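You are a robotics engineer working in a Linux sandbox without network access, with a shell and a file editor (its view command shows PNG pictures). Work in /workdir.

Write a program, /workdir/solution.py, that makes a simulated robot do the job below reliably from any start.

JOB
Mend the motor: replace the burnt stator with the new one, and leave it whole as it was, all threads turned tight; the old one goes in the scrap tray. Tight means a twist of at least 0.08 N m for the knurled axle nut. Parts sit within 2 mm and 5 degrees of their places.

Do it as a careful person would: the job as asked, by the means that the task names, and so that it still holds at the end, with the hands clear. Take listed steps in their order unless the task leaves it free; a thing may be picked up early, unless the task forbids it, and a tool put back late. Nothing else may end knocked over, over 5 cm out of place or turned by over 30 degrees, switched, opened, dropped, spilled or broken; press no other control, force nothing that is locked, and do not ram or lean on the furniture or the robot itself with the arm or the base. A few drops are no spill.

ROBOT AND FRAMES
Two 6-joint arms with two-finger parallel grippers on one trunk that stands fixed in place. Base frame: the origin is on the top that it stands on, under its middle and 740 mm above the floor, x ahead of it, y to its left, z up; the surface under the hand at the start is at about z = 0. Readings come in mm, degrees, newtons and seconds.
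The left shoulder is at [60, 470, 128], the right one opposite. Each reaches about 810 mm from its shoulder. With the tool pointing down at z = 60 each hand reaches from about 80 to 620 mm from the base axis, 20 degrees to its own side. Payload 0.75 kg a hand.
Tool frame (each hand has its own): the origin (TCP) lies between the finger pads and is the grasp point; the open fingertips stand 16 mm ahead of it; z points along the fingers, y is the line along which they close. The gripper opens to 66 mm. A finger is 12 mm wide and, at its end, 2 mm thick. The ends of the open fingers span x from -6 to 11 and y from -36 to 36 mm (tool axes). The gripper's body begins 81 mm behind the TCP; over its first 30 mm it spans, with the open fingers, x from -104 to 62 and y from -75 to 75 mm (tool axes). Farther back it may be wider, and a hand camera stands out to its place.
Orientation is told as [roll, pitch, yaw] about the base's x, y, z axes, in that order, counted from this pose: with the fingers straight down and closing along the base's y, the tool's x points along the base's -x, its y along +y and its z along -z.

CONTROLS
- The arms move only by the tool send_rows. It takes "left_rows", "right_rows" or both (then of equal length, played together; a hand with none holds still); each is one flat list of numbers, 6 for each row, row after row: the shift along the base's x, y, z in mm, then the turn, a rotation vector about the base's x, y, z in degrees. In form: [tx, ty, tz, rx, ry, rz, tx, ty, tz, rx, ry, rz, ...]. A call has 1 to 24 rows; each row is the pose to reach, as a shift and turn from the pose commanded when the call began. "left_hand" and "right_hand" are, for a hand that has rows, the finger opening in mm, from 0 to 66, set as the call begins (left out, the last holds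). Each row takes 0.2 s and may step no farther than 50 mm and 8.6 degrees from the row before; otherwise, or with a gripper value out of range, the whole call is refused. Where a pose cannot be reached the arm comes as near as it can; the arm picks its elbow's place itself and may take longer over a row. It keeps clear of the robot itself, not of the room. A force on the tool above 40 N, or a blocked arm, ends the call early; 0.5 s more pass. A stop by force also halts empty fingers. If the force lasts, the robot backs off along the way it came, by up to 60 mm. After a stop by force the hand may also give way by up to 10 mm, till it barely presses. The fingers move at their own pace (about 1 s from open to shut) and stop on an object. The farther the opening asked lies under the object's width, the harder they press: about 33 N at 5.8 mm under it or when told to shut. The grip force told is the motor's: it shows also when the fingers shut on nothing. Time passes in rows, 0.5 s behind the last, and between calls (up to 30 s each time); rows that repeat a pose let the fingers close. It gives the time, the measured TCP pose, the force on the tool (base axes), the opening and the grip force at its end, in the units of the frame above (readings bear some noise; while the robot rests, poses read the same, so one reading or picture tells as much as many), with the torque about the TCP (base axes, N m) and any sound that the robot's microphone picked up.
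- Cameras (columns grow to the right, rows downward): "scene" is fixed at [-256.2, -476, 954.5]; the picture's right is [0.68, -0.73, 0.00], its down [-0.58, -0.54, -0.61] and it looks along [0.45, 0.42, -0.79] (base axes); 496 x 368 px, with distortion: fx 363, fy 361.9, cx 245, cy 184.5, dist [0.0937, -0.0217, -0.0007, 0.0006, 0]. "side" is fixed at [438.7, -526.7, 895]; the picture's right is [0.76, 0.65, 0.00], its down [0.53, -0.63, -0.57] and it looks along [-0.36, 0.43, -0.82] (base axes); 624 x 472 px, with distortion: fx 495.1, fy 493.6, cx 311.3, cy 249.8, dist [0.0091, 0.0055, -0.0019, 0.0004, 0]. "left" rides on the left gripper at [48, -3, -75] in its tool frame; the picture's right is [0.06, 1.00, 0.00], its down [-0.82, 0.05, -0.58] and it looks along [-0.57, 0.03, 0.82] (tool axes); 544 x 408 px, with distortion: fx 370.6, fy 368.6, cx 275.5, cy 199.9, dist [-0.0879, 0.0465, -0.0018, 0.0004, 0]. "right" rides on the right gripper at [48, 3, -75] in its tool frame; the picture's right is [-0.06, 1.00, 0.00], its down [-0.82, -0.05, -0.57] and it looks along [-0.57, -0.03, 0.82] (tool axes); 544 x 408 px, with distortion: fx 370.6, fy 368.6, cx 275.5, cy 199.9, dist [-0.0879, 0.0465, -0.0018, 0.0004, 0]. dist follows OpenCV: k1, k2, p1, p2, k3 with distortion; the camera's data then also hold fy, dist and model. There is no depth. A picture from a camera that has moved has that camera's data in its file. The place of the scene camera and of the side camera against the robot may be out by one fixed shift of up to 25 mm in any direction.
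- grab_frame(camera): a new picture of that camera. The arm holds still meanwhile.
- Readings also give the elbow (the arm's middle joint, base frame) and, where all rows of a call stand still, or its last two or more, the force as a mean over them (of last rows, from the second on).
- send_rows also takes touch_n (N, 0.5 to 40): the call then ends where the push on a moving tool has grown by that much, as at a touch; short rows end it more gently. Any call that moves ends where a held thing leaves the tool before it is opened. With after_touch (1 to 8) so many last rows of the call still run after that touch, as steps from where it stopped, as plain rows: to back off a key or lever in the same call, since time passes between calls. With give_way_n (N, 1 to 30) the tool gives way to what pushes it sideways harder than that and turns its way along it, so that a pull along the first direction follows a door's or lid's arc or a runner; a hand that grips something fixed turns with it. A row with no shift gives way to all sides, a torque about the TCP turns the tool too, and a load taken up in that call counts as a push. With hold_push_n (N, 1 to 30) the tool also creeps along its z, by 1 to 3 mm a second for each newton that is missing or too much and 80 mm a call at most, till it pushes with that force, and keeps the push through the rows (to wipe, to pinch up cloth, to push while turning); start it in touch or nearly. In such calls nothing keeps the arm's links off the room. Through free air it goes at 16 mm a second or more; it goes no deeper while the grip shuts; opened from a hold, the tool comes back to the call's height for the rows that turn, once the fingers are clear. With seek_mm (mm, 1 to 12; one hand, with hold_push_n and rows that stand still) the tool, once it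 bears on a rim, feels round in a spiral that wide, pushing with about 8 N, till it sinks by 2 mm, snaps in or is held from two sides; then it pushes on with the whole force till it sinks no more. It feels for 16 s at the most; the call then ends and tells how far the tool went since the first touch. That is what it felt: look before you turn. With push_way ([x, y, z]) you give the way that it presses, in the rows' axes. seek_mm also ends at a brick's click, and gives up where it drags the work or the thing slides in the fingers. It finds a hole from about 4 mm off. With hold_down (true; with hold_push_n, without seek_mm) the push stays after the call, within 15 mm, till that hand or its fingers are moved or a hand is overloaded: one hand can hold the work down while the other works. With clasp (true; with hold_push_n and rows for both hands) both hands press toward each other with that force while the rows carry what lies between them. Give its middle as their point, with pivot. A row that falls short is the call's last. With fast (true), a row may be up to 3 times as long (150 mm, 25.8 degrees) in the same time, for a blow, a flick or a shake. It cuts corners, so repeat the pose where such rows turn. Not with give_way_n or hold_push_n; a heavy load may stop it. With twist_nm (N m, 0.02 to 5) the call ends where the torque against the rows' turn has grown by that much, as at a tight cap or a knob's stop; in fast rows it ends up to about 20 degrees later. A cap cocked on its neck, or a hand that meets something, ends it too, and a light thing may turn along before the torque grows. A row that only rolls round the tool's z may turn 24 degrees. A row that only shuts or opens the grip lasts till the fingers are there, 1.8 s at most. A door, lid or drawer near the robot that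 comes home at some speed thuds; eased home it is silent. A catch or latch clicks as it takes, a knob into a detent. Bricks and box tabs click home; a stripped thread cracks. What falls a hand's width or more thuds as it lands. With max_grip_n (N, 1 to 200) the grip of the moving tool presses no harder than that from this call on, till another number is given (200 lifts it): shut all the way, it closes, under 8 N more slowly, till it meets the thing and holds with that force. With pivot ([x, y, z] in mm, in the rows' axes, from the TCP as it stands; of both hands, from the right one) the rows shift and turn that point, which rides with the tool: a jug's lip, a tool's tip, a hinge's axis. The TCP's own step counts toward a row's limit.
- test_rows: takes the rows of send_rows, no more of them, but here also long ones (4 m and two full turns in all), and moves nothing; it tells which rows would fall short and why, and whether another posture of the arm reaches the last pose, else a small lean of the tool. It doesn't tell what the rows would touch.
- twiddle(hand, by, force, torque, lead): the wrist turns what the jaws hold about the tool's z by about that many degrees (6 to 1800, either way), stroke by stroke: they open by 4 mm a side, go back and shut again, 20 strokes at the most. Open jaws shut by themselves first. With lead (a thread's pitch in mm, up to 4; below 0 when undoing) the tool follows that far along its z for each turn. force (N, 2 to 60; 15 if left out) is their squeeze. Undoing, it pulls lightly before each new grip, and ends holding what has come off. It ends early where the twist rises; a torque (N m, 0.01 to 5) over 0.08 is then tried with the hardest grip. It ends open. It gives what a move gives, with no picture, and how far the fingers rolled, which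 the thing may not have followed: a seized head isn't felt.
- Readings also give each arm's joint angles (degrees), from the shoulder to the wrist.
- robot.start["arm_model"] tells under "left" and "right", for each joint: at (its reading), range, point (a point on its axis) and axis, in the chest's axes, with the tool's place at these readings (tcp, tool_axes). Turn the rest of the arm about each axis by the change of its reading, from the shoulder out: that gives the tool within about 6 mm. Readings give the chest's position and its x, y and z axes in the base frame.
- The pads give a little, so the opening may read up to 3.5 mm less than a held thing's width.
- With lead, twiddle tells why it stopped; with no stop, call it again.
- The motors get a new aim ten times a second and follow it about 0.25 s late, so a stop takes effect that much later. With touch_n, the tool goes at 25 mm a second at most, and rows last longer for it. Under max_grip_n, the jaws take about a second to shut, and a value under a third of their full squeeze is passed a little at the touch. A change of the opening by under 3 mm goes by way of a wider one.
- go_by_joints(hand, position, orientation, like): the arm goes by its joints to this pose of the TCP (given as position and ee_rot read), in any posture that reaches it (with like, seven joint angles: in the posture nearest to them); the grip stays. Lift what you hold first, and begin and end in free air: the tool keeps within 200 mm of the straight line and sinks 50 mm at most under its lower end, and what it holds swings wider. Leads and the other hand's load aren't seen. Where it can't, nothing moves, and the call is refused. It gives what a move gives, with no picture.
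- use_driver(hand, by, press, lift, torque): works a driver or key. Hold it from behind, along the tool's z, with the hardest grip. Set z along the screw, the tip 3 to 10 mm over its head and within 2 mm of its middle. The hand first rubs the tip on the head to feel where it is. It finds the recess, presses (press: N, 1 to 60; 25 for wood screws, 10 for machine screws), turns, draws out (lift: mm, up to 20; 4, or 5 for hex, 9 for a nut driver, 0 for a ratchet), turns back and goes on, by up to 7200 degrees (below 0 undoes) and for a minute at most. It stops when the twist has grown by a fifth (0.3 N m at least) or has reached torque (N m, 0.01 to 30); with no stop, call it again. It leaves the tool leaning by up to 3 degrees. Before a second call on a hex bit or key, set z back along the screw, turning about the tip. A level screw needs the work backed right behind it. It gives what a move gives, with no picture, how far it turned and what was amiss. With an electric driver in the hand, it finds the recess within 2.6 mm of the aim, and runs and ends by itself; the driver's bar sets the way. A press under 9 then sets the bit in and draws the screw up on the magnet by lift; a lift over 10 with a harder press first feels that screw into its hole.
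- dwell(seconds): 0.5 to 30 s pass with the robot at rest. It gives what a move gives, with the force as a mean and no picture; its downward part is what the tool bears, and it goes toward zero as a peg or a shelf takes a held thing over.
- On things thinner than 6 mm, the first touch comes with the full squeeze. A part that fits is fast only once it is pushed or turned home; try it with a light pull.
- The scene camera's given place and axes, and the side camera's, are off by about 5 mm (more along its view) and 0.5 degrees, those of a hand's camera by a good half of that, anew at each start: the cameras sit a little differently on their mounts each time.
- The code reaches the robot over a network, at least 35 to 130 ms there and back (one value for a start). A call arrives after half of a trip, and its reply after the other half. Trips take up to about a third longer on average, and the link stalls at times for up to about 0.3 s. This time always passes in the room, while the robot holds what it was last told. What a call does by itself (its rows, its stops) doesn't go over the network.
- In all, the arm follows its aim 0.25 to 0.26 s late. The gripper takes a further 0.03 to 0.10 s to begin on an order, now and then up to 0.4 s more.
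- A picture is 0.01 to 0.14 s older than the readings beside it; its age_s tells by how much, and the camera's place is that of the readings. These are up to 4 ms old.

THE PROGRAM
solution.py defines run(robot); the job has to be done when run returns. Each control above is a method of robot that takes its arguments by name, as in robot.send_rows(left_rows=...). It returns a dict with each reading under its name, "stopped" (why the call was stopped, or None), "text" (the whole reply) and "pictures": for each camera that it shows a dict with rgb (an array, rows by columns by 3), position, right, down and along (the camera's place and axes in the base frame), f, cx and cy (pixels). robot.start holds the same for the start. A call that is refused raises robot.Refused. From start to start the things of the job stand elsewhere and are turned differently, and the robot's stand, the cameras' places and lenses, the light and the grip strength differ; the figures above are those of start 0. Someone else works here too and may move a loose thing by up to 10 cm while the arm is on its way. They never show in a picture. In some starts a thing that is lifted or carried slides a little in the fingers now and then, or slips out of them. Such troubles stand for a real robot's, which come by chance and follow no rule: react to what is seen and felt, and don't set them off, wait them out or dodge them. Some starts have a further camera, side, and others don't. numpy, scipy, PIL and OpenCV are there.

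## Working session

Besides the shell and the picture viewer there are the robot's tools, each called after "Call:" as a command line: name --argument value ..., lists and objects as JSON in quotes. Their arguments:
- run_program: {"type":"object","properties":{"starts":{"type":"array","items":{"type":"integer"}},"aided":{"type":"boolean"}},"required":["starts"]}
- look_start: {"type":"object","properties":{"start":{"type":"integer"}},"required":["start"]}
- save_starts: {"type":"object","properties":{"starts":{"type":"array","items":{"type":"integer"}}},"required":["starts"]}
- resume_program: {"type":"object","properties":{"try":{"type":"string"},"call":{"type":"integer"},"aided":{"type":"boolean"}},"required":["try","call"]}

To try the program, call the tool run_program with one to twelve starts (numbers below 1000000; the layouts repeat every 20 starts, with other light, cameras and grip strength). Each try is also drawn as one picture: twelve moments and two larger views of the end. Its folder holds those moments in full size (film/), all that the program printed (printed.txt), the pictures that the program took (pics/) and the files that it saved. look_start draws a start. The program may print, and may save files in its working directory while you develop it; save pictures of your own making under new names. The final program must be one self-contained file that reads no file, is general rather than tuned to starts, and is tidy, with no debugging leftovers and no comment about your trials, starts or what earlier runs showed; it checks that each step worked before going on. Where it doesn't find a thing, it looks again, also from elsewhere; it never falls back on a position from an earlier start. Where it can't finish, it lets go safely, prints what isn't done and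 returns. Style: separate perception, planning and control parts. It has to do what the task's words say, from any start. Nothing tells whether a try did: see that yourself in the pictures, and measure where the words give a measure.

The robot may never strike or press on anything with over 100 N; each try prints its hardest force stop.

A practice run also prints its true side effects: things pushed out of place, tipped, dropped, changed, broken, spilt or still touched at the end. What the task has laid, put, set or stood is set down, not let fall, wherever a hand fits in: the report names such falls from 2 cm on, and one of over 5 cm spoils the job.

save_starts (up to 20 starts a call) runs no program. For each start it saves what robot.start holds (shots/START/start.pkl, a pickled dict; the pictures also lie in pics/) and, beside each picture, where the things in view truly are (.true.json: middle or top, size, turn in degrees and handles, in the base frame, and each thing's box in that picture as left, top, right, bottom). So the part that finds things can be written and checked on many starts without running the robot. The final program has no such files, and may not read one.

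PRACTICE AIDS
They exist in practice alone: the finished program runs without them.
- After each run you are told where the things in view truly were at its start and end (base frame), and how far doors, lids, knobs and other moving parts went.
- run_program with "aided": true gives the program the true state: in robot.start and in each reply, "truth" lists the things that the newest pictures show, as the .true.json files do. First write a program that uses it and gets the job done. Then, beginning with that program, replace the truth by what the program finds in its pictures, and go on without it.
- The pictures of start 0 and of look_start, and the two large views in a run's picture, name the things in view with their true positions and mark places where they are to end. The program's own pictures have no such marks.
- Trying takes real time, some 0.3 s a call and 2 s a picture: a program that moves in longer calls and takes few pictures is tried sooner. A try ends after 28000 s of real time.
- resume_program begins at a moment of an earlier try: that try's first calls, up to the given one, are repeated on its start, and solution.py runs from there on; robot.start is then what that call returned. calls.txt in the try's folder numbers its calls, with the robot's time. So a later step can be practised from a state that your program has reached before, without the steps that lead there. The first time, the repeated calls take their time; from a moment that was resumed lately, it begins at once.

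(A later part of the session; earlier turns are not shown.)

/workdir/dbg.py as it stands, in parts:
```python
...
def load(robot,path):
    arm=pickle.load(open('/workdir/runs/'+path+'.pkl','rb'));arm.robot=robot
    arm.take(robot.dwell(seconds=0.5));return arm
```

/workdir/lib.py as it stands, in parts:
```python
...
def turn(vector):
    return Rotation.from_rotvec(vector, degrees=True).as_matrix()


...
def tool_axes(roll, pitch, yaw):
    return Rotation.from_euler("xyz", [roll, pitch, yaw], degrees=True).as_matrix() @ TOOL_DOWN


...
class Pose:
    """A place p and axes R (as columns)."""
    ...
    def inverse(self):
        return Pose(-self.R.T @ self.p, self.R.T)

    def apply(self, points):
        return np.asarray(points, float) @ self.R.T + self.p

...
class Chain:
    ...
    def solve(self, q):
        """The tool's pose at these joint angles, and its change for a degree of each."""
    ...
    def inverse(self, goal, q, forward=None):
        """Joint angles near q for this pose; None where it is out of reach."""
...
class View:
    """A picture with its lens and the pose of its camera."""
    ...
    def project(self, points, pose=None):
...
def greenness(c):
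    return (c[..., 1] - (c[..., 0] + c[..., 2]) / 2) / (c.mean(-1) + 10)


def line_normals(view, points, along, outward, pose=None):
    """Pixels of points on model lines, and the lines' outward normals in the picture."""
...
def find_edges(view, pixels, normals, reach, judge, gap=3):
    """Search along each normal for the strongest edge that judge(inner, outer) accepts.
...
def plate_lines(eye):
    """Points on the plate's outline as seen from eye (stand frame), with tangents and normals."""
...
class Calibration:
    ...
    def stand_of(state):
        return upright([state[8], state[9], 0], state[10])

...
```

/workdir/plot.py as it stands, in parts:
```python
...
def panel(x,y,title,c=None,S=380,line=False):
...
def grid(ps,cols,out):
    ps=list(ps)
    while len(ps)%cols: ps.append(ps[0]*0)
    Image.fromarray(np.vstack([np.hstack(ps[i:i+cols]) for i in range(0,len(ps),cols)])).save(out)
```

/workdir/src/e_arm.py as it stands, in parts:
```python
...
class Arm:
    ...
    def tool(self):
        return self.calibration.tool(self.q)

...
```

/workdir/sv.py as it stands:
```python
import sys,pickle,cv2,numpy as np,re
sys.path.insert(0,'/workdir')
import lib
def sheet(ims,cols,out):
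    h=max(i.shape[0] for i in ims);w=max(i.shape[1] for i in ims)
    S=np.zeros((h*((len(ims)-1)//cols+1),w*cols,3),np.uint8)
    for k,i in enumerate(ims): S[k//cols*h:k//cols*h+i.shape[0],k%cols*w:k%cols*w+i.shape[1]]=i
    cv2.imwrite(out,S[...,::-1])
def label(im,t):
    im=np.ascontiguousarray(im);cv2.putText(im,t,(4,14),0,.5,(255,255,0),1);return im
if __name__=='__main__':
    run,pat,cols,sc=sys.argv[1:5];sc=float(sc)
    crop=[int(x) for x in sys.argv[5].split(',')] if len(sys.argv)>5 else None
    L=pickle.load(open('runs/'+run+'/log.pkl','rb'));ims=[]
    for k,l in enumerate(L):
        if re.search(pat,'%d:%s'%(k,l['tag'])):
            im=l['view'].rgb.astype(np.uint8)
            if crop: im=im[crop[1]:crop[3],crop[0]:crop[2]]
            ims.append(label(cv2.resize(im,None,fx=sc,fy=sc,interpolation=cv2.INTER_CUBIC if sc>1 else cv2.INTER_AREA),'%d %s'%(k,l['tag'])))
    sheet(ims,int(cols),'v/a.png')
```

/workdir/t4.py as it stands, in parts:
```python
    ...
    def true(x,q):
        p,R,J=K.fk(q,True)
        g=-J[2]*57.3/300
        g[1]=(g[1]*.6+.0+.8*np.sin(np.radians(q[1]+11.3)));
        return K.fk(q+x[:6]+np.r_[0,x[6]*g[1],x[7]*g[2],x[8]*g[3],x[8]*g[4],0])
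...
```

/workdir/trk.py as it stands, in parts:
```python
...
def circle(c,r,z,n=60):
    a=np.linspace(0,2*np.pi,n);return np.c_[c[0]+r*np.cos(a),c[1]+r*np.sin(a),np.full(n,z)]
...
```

```bash
cd /workdir; cat > t5.py <<'E'
import sys; sys.path.insert(0,'/workdir')
from dbg import *
from scipy.optimize import least_squares
L=[]
for r,sl in(('008',slice(0,None,2)),('009',slice(0,None,2)),('010',slice(0,None,3)),('012',slice(0,None,2))):
    L+=pickle.load(open(f'runs/{r}_start11/log.pkl','rb'))[sl]
arm=pickle.load(open('runs/012_start11/k2.pkl','rb'));C=arm.calibration
obs=[]
for l in L:
    v=l['view'];v.rgb=v.rgb.astype(np.float32)
    if not v.seen: continue
    cam=l['stand'].inverse()@v.pose;v.pose=cam
    lines=plate_lines(cam.p);px,n=line_normals(v,*lines);f,e=find_edges(v,px,n,2,plate_edge,gap=4)
    ok=f&(np.abs(((px-e)*n).sum(1))<.8)
    if ok.sum()>25: obs.append((v,l['q'],lines[0][ok],e[ok],n[ok],l['tag']))
print(len(obs))
def res(x,mode,split=False):
    s=np.r_[x[:11],np.zeros(6)];out=[]
    off=Pose(x[11:14],turn(x[14:17])) if mode else Pose()
    for v,q,P,e,n,_ in obs:
        cam=C.stand_of(s).inverse()@C.tool(q,s)@off@C.mount
        out.append(((v.project(P,cam)-e)*n).sum(1))
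    if split: return out
    return np.r_[np.concatenate(out),(x-x0*np.r_[np.zeros(8),1,1,1,np.zeros(6)])/np.r_[.7,[2]*5,1,1,20,20,3,3,3,3,2,2,1]*.5]
x0=np.r_[C.state[:11],np.zeros(6)]
for mode in(0,1):
    r=least_squares(res,x0,args=(mode,),loss='soft_l1',f_scale=.5)
    o=res(r.x,mode,True);print(mode,r.x,np.sqrt(np.mean(np.concatenate(o)**2)))
    print(np.array([np.sqrt(np.mean(a**2)) for a in o]))
print(np.array([o[1][5] for o in obs]).round(0))
E
python3 t5.py
```

```text
71
0 [  0.02   0.35  -0.89  -1.73   0.66  -0.14  -0.19   0.7  111.89 -21.45  89.57   0.     0.     0.     0.     0.     0.  ] 0.6349282939048776
[0.26 0.22 0.5  0.18 0.19 0.53 0.3  0.32 0.18 0.81 0.69 1.25 1.2  1.1  0.24 0.97 1.15 0.23 0.35 0.2  0.17 0.21 0.25 0.39 0.31 0.35 0.33 0.58 0.67 0.29 0.24 0.31 0.25 0.42 0.75 0.77 0.24 0.28 0.72
 0.44 0.24 0.26 0.28 0.27 0.24 0.44 0.45 0.58 0.33 0.39 0.42 0.24 0.24 0.26 0.31 0.48 2.14 1.49 0.28 0.18 0.14 0.6  0.6  0.91 0.9  1.26 1.5  1.46 1.67 1.94 1.55]
1 [  0.02   0.3   -0.75  -1.92   0.55  -0.05  -0.1    0.6  112.36 -22.09  89.53   0.55  -0.28  -1.13  -0.33   0.11  -0.01] 0.3628916564144115
[0.24 0.23 0.43 0.23 0.2  0.42 0.19 0.24 0.19 0.49 0.43 0.69 0.55 0.38 0.18 0.87 0.91 0.17 0.35 0.19 0.17 0.2  0.21 0.23 0.26 0.35 0.37 0.55 0.62 0.27 0.28 0.23 0.19 0.39 0.53 0.69 0.26 0.24 0.61
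 0.54 0.2  0.14 0.34 0.17 0.25 0.39 0.54 0.52 0.22 0.31 0.33 0.21 0.25 0.19 0.27 0.56 0.16 0.47 0.18 0.13 0.24 0.21 0.18 0.27 0.17 0.28 0.22 0.45 0.49 0.21 0.45]
[ -9.  -7.  -6. -96. -95. -96. -96. -96. -96. -96. -96. -95. -95. -96.  -6.   5.   5.  -6.  -6.  -6.  -6.  -6.  -6.  -6.  -6.  -6.  -6.  -6.  -6. -26.  -6.  -6.  -6.  -6.  -1.  -1.  -6.  -8. -23.
 -22.  -6.  -5.  -6.  -5.  -5.  -6.  -6.  -6.  -6.  -6. -19.  -6.  -6.  -6.  -6.  -6.  83. -51.  -7.   2.  10.  19.  27.  36.  44.  52.  61.  69.  78.  87.  95.]
```

```bash
cd /workdir; python3 - <<'E'
import json,glob,pickle,numpy as np,cv2
ims=[]
for s in range(20):
    T={}
    for f in glob.glob(f'shots/{s}/pics/*.true.json')+glob.glob(f'shots/{s}/*.true.json'):
        j=json.load(open(f))
        for t in (j if isinstance(j,list) else j.get('things',j.get('truth'))):
            if 'centre' in t: T[t['name']]=t
    im=np.full((300,260,3),255,np.uint8)
    def P(x,y): return (int((x+120)*.4),int((250-y)*.4))
    def box(c,sz,yaw,col):
        a=np.radians(yaw);R=np.array([[np.cos(a),-np.sin(a)],[np.sin(a),np.cos(a)]])
        pts=[P(*(np.array(c[:2])+R@(np.array(k)*sz[:2]/2))) for k in((1,1),(1,-1),(-1,-1),(-1,1))]
        cv2.polylines(im,[np.array(pts)],True,col,1)
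    cv2.circle(im,P(0,0),18,(0,0,0),1);cv2.circle(im,P(60,-470),40,(0,0,0),1)
    for n,t in T.items():
        col={'new stator':(0,120,255),'scrap tray':(0,0,255),'leaflet':(255,0,0)}.get(n,(90,90,90))
        box(t['centre'],np.array(t['size']),t['yaw'],col)
        if n.startswith('purple'): box(t['centre'],np.array([170,110]),t['yaw'],(0,0,0))
    cv2.putText(im,str(s),(4,14),0,.5,(0,0,0),1);cv2.rectangle(im,(0,0),(259,299),(200,200,200));ims.append(im)
cv2.imwrite('v/a.png',np.vstack([np.hstack(ims[k:k+5]) for k in range(0,20,5)]))
E
```

```text
(no output)
```

View /workdir/v/a.png

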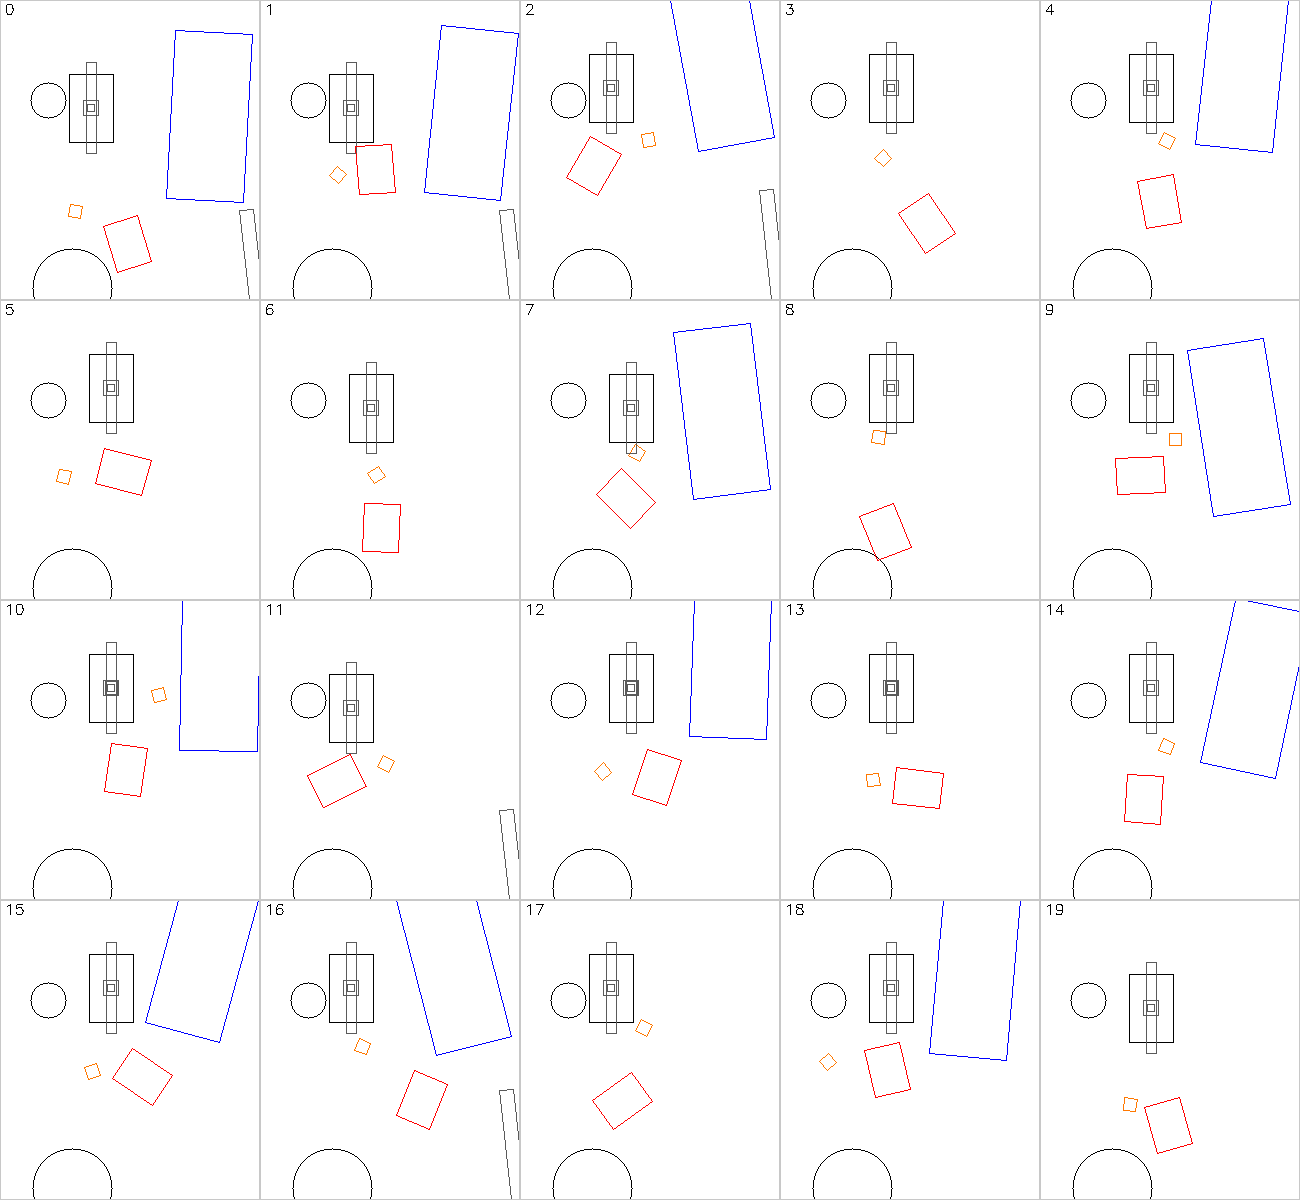

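```bash
cd /workdir; cat > t6.py <<'E'
import sys; sys.path.insert(0,'/workdir')
from dbg import *
from sv import sheet,label
def get(run,tag,k=0):
    L=pickle.load(open(f'runs/{run}_start11/log.pkl','rb'));l=[x for x in L if x['tag']==tag][k];l['view'].rgb=l['view'].rgb.astype(np.float32);return l
def ortho(l,z,R=22,sc=11,c=None):
    v=l['view'];g=(np.arange(2*R*sc)+.5)/sc-R;X,Y=np.meshgrid(g,g)
    c=l['stand'].p if c is None else c
    P=np.stack([c[0]+X,c[1]-Y,np.full(X.shape,z)],-1);px=v.project(P).astype(np.float32)
    im=cv2.remap(v.rgb,px[...,0],px[...,1],cv2.INTER_CUBIC);im=np.clip(255*(np.clip(im,0,255)/255)**.7,0,255).astype(np.uint8)
    for r in range(-20,21):
        n=6 if r%5==0 else 2
        cv2.line(im,(int((R+r)*sc),R*sc-n),(int((R+r)*sc),R*sc+n),(255,255,0));cv2.line(im,(R*sc-n,int((R+r)*sc)),(R*sc+n,int((R+r)*sc)),(255,255,0))
    return label(im,'%s z%g'%(l['tag'],z))
if __name__=='__main__':
    sheet([ortho(get('009','red at'),111),ortho(get('009','long at'),103),ortho(get('009','purple at'),93),ortho(get('009','purple at'),90),ortho(get('010','new in',-1),85),ortho(get('008','at nut'),123)],3,'v/a.png')
E
python3 t6.py
```

```text
(no output)
```

View /workdir/v/a.png

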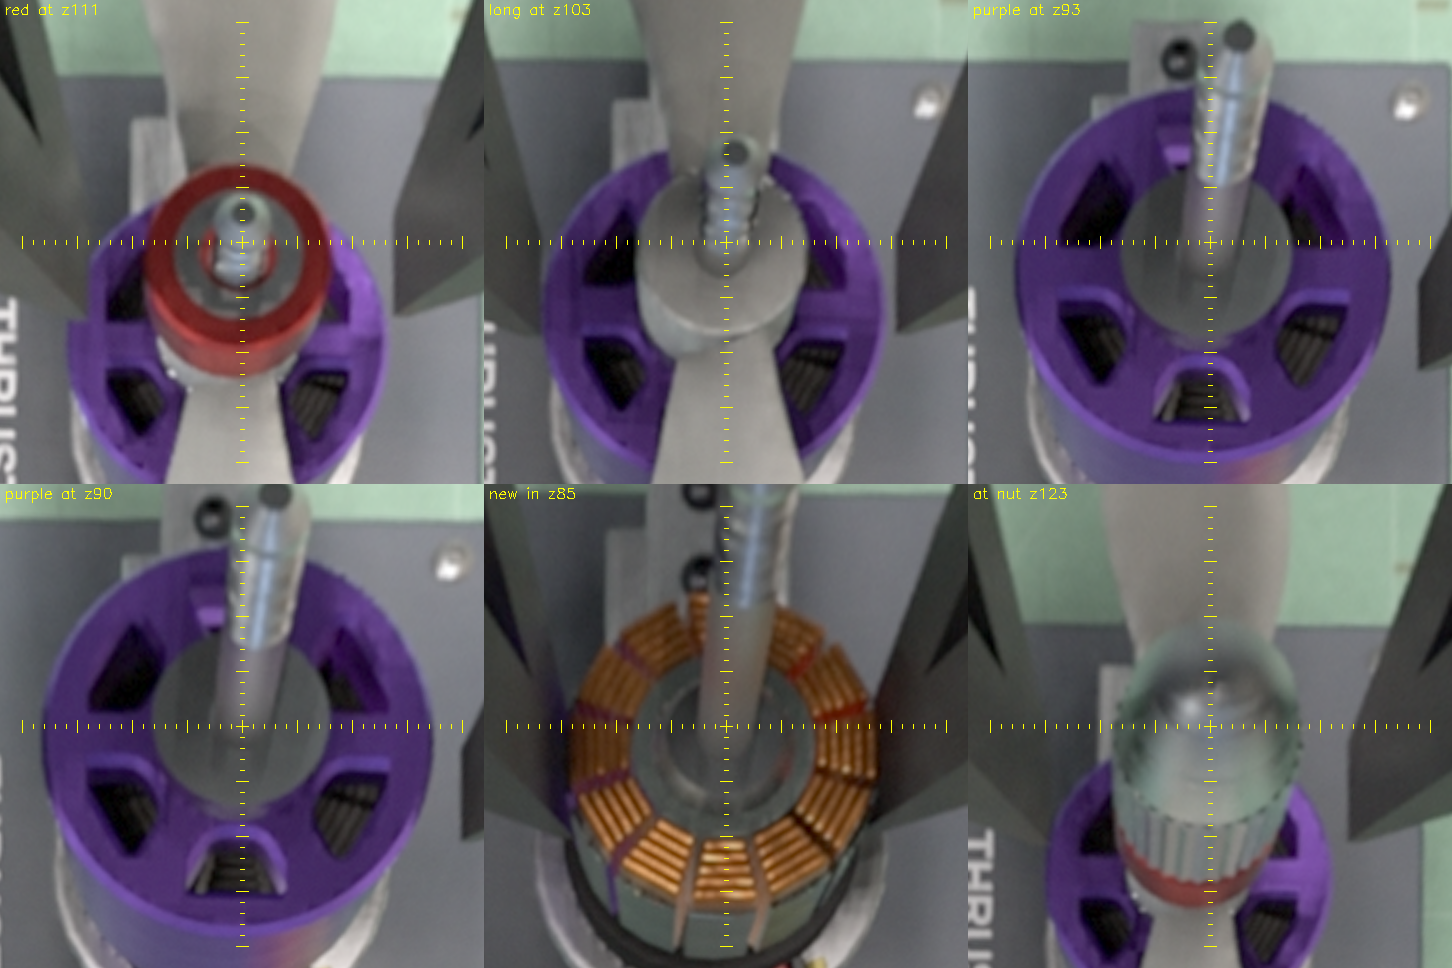

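```bash
cd /workdir; python3 - <<'E'
import pickle,numpy as np,cv2,sys
from lib import *
from sv import sheet,label
np.set_printoptions(linewidth=200,suppress=True,precision=2)
ims=[]
for s in range(20):
    d=pickle.load(open(f'shots/{s}/start.pkl','rb'));o=[]
    for cam in('right','scene','side'):
        rgb=np.asarray(d['pictures'][cam]['rgb'],np.float32);g=greenness(rgb);m=rgb[g>.08]
        med=np.median(m,0);o.append('%s %s g %s n %.2f'%(med,med/med.mean(),np.percentile(g[g>.08],[10,50,90]),(g>.08).mean()))
        if cam=='right': ims.append(label(cv2.resize(rgb.astype(np.uint8),None,fx=.55,fy=.55,interpolation=cv2.INTER_AREA),str(s)))
    print(s,o[0],'|',o[1])
sheet(ims,5,'v/a.png')
E
```

```text
0 [135. 161. 126.] [0.96 1.14 0.9 ] g [0.14 0.19 0.21] n 0.35 | [154. 176. 140.] [0.98 1.12 0.89] g [0.15 0.18 0.2 ] n 0.24
1 [ 88. 115.  97.] [0.88 1.15 0.97] g [0.12 0.2  0.21] n 0.35 | [130. 162. 137.] [0.91 1.13 0.96] g [0.16 0.19 0.21] n 0.37
2 [119. 149. 120.] [0.92 1.15 0.93] g [0.12 0.19 0.22] n 0.45 | [117. 146. 122.] [0.91 1.14 0.95] g [0.17 0.19 0.21] n 0.28
3 [107. 142. 126.] [0.86 1.14 1.01] g [0.12 0.19 0.22] n 0.45 | [111. 143. 122.] [0.89 1.14 0.97] g [0.16 0.2  0.21] n 0.29
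4 [139. 174. 144.] [0.91 1.14 0.95] g [0.1  0.2  0.22] n 0.57 | [130. 165. 140.] [0.9  1.14 0.97] g [0.17 0.2  0.22] n 0.31
5 [106. 134. 119.] [0.89 1.12 0.99] g [0.14 0.16 0.19] n 0.40 | [127. 154. 134.] [0.92 1.11 0.97] g [0.14 0.16 0.18] n 0.24
6 [133. 160. 131.] [0.94 1.13 0.93] g [0.16 0.18 0.21] n 0.43 | [157. 184. 154.] [0.95 1.12 0.93] g [0.15 0.17 0.2 ] n 0.24
7 [129. 160. 128.] [0.93 1.15 0.92] g [0.1  0.19 0.22] n 0.45 | [130. 160. 133.] [0.92 1.13 0.94] g [0.11 0.19 0.22] n 0.32
8 [ 98. 130. 109.] [0.87 1.16 0.97] g [0.1  0.2  0.23] n 0.46 | [102. 127. 105.] [0.92 1.14 0.94] g [0.16 0.2  0.21] n 0.35
9 [74. 96. 78.] [0.9  1.16 0.94] g [0.12 0.19 0.21] n 0.38 | [112. 144. 122.] [0.89 1.14 0.97] g [0.18 0.2  0.22] n 0.24
10 [ 99. 124. 103.] [0.91 1.14 0.95] g [0.13 0.18 0.2 ] n 0.41 | [112. 135. 110.] [0.94 1.13 0.92] g [0.15 0.18 0.2 ] n 0.35
11 [110. 139. 116.] [0.9  1.14 0.95] g [0.16 0.18 0.2 ] n 0.44 | [113. 142. 123.] [0.9  1.13 0.98] g [0.16 0.18 0.2 ] n 0.29
12 [122. 147. 120.] [0.94 1.13 0.93] g [0.11 0.18 0.2 ] n 0.45 | [140. 167. 137.] [0.95 1.13 0.93] g [0.12 0.18 0.2 ] n 0.34
13 [105. 133. 112.] [0.9  1.14 0.96] g [0.15 0.17 0.19] n 0.44 | [110. 141. 117.] [0.9  1.15 0.95] g [0.14 0.2  0.22] n 0.37
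14 [118. 151. 135.] [0.88 1.12 1.  ] g [0.12 0.17 0.18] n 0.42 | [153. 196. 176.] [0.87 1.12 1.01] g [0.15 0.18 0.19] n 0.28
15 [100. 129. 104.] [0.9  1.16 0.94] g [0.11 0.21 0.23] n 0.45 | [113. 139. 110.] [0.94 1.15 0.91] g [0.17 0.2  0.22] n 0.33
16 [123. 155. 132.] [0.9  1.13 0.97] g [0.1  0.18 0.2 ] n 0.35 | [116. 147. 127.] [0.89 1.13 0.98] g [0.17 0.18 0.2 ] n 0.26
17 [131. 156. 125.] [0.95 1.14 0.91] g [0.11 0.18 0.2 ] n 0.38 | [134. 156. 128.] [0.96 1.12 0.92] g [0.16 0.17 0.19] n 0.27
18 [135. 163. 133.] [0.94 1.13 0.93] g [0.1  0.18 0.2 ] n 0.53 | [148. 178. 147.] [0.94 1.13 0.93] g [0.14 0.18 0.2 ] n 0.30
19 [133. 162. 132.] [0.93 1.14 0.93] g [0.17 0.19 0.21] n 0.35 | [150. 172. 138.] [0.98 1.12 0.9 ] g [0.15 0.18 0.2 ] n 0.21
```

View /workdir/v/a.png

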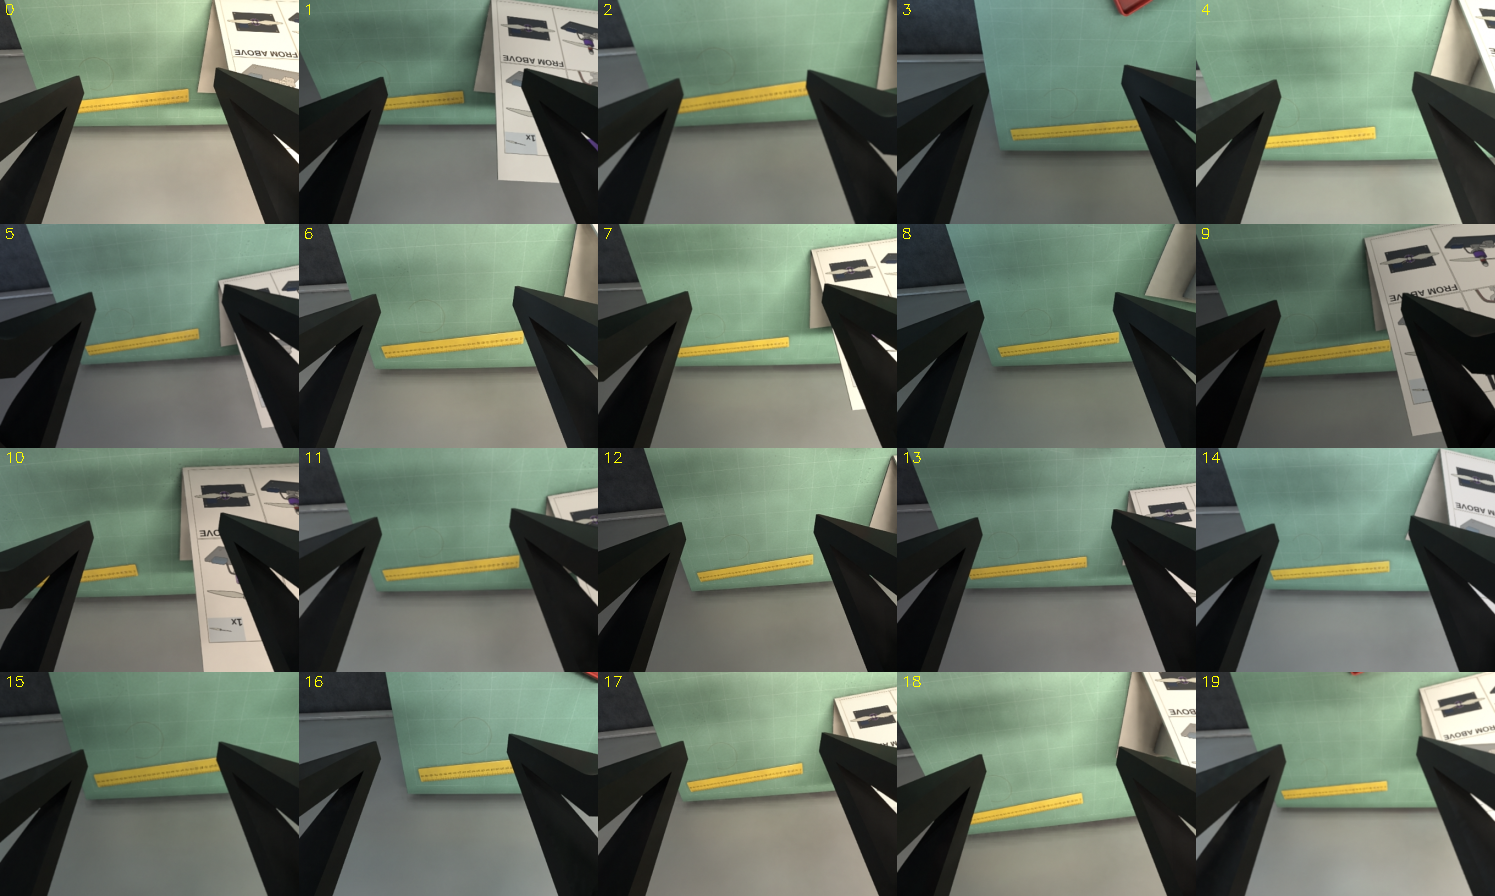

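```bash
cd /workdir; cat plot.py; cat > t7.py <<'E'
import sys; sys.path.insert(0,'/workdir')
from dbg import *
import plot
arm=pickle.load(open('runs/012_start11/k2.pkl','rb'))
Cs=[]
for r in('008','009','010'): Cs+=pickle.load(open(f'runs/{r}_start11/calls.pkl','rb'))[:(18 if r=='008' else None)]
A=np.array([c[1] for c in Cs]);Q=np.array([c[2] for c in Cs]);dq=np.diff(Q,axis=0);lag=(A-Q)[1:];dA=np.diff(A,axis=0)
lev=np.array([-np.degrees(arm.chain.solve(q)[1][2])/300 for q in Q[1:]])
import cv2
W=500;im=np.full((2*330,3*W,3),255,np.uint8)
for j in range(6):
    ox,oy=j%3*W,j//3*330
    f=lambda x,y:(int(ox+W/2+np.arcsinh(x*4)*42),int(oy+165-y*55))
    for y in(-2,-1,0,1,2): cv2.line(im,f(-80,y),f(80,y),(200,200,200))
    for x in(-10,-1,-.25,0,.25,1,10): cv2.line(im,f(x,-2.8),f(x,2.8),(200,200,200))
    for k in range(len(dq)): cv2.circle(im,f(dq[k,j],lag[k,j]),2,(0,0,255) if lev[k,1]>1.4 else (255,0,0),-1)
    cv2.putText(im,'j%d'%j,(ox+5,oy+15),0,.5,(0,0,0))
cv2.imwrite('v/a.png',im)
print(np.percentile(lev,[0,50,100],axis=0))
E
python3 t7.py
```

```text
import numpy as np, cv2
from PIL import Image
def panel(x,y,title,c=None,S=380,line=False):
    im=np.full((S,S,3),255,np.uint8);x=np.array(x,float);y=np.array(y,float)
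    lo=np.array([x.min(),y.min()]);hi=np.array([x.max(),y.max()]);sp=np.maximum(hi-lo,1e-6)
    f=lambda a,b:(int(20+(a-lo[0])/sp[0]*(S-40)),int(S-20-(b-lo[1])/sp[1]*(S-50)))
    cv2.line(im,f(0,lo[1]),f(0,hi[1]),(200,200,200));cv2.line(im,f(lo[0],0),f(hi[0],0),(200,200,200))
    for k,(a,b) in enumerate(zip(x,y)):
        col=(0,0,0) if c is None else ((220,0,0) if c[k]>0 else (0,0,220) if c[k]<0 else (0,160,0))
        cv2.circle(im,f(a,b),2,col,-1)
        if line and k: cv2.line(im,f(a,b),f(x[k-1],y[k-1]),(150,150,150))
    cv2.putText(im,'%s x[%.2f,%.2f] y[%.2f,%.2f]'%(title,lo[0],hi[0],lo[1],hi[1]),(2,12),0,.38,(0,0,0),1,cv2.LINE_AA)
    cv2.rectangle(im,(0,0),(S-1,S-1),(0,0,0));return im
def grid(ps,cols,out):
    ps=list(ps)
    while len(ps)%cols: ps.append(ps[0]*0)
    Image.fromarray(np.vstack([np.hstack(ps[i:i+cols]) for i in range(0,len(ps),cols)])).save(out)
[[ 0.    0.85  0.72 -0.02 -0.01 -0.  ]
 [-0.    1.48  0.97 -0.01  0.01  0.  ]
 [ 0.    1.53  1.02  0.    0.03  0.  ]]
```

View /workdir/v/a.png

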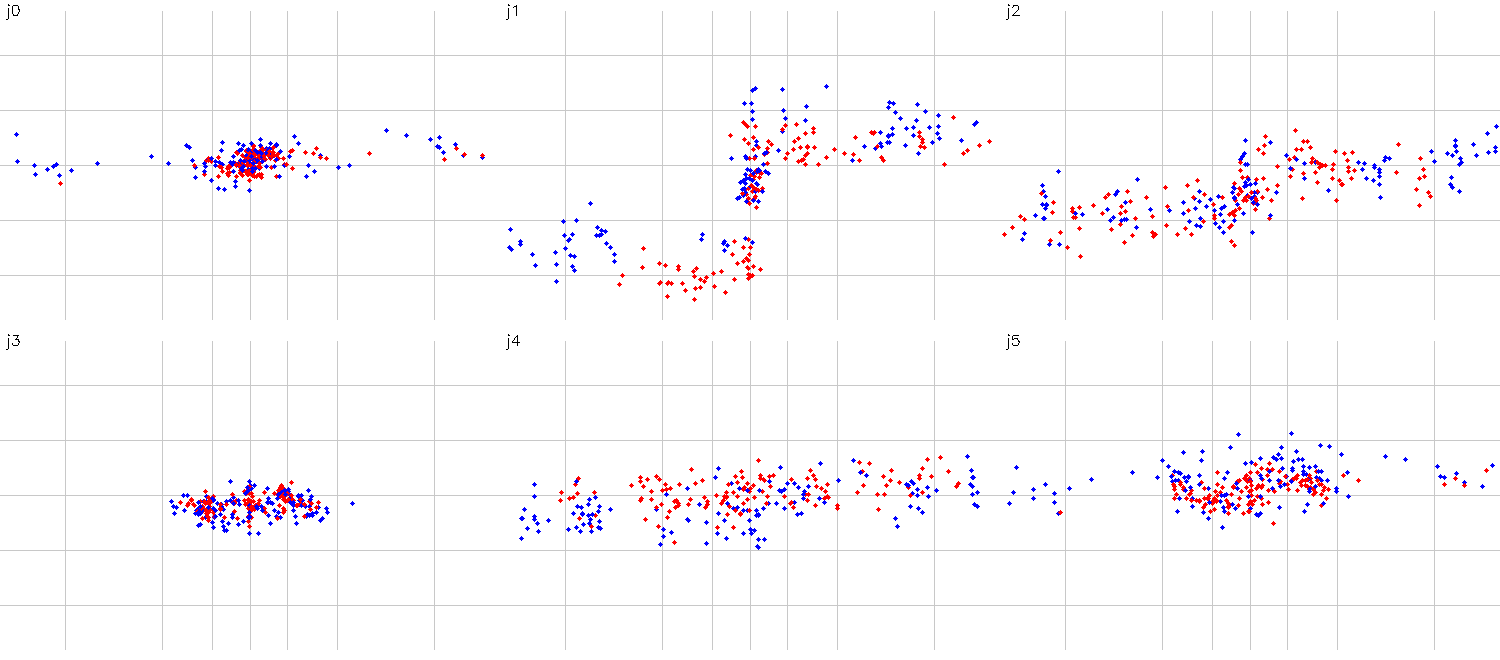

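```bash
cd /workdir; cat > t8.py <<'E'
import sys; sys.path.insert(0,'/workdir')
from dbg import *
import plot
arm=pickle.load(open('runs/012_start11/k2.pkl','rb'))
Cs=[]
for r in('008','009','010'): Cs+=pickle.load(open(f'runs/{r}_start11/calls.pkl','rb'))[:(18 if r=='008' else None)]
A=np.array([c[1] for c in Cs]);Q=np.array([c[2] for c in Cs]);dq=np.diff(Q,axis=0);lag=(A-Q)[1:];dA=np.diff(A,axis=0)
tau=[]
for c in Cs[1:]:
    J=arm.chain.solve(c[2])[1];tau.append(-(np.degrees(J[:3]).T@c[3]/1000+J[3:].T@c[4]))
tau=np.array(tau)
plot.grid([plot.panel(np.arcsinh(4*dq[:,j]),tau[:,j],'tau%d vs dq'%j,S=300) for j in range(5)]+[plot.panel(lag[:,j],tau[:,j],'tau vs lag',S=300) for j in range(5)],5,'v/a.png')
E
python3 t8.py
```

```text
(no output)
```

View /workdir/v/a.png

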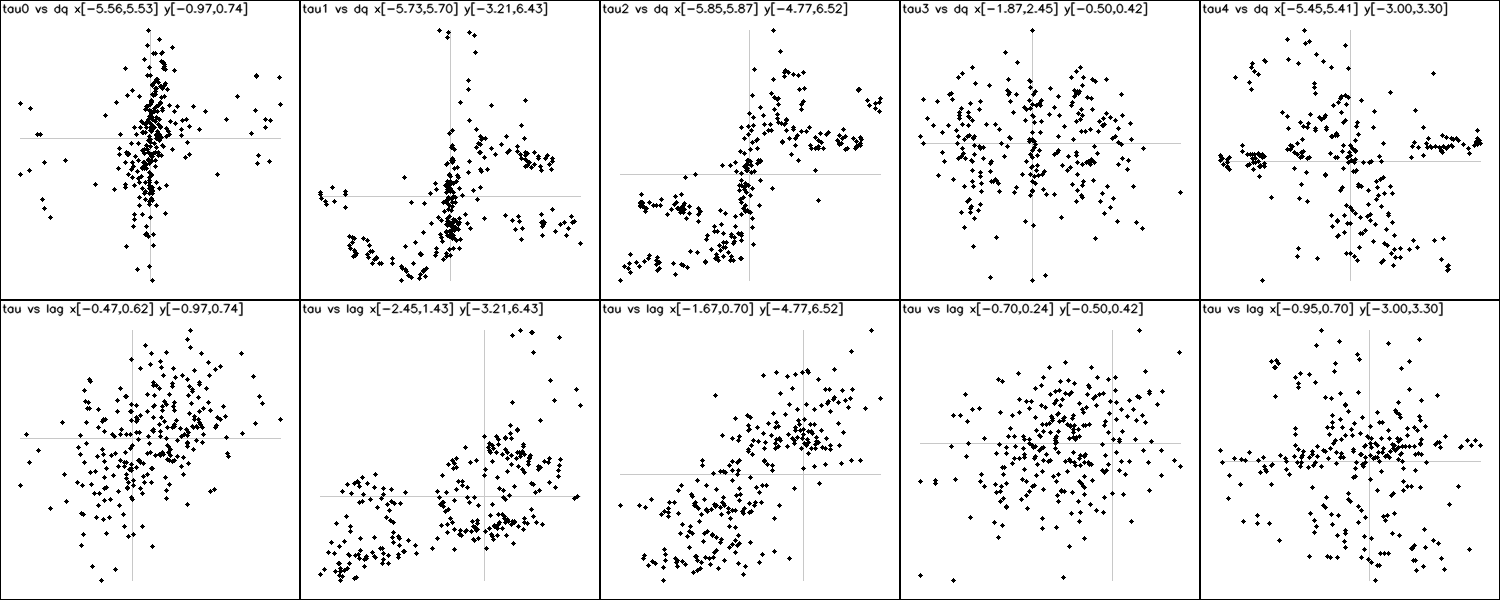

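```bash
cd /workdir; cat > t9.py <<'E'
import sys; sys.path.insert(0,'/workdir')
from dbg import *
from sv import sheet,label
import itertools
ims=[]
for s,cam in((0,'side'),(10,'side'),(11,'scene'),(4,'scene')):
    d=pickle.load(open(f'shots/{s}/start.pkl','rb'));v=View(d['pictures'][cam]);k=1.5 if cam=='scene' else 1.2
    im=cv2.resize(np.clip(255*(v.rgb/255)**.7,0,255).astype(np.uint8),None,fx=k,fy=k,interpolation=cv2.INTER_CUBIC)
    def line(a,b,c): cv2.line(im,*[tuple(int(x) for x in v.project(np.array(p,float))*k) for p in(a,b)],c,1,cv2.LINE_AA)
    for side in('right','left'):
        T=Pose(d[side+'_position'],tool_axes(*d[side+'_ee_rot']))
        Cn=list(itertools.product((-104,62),(-75,75),(-81,-111)))
        for a in Cn:
            for b in Cn:
                if sum(x!=y for x,y in zip(a,b))==1: line(T.apply(a),T.apply(b),(255,255,0))
        line(T.p,T.apply([48,0,-75]),(255,0,0))
    line([0,0,0],[0,0,600],(255,0,255))
    ims.append(im)
sheet(ims,2,'v/a.png')
E
python3 t9.py
```

```text
(no output)
```

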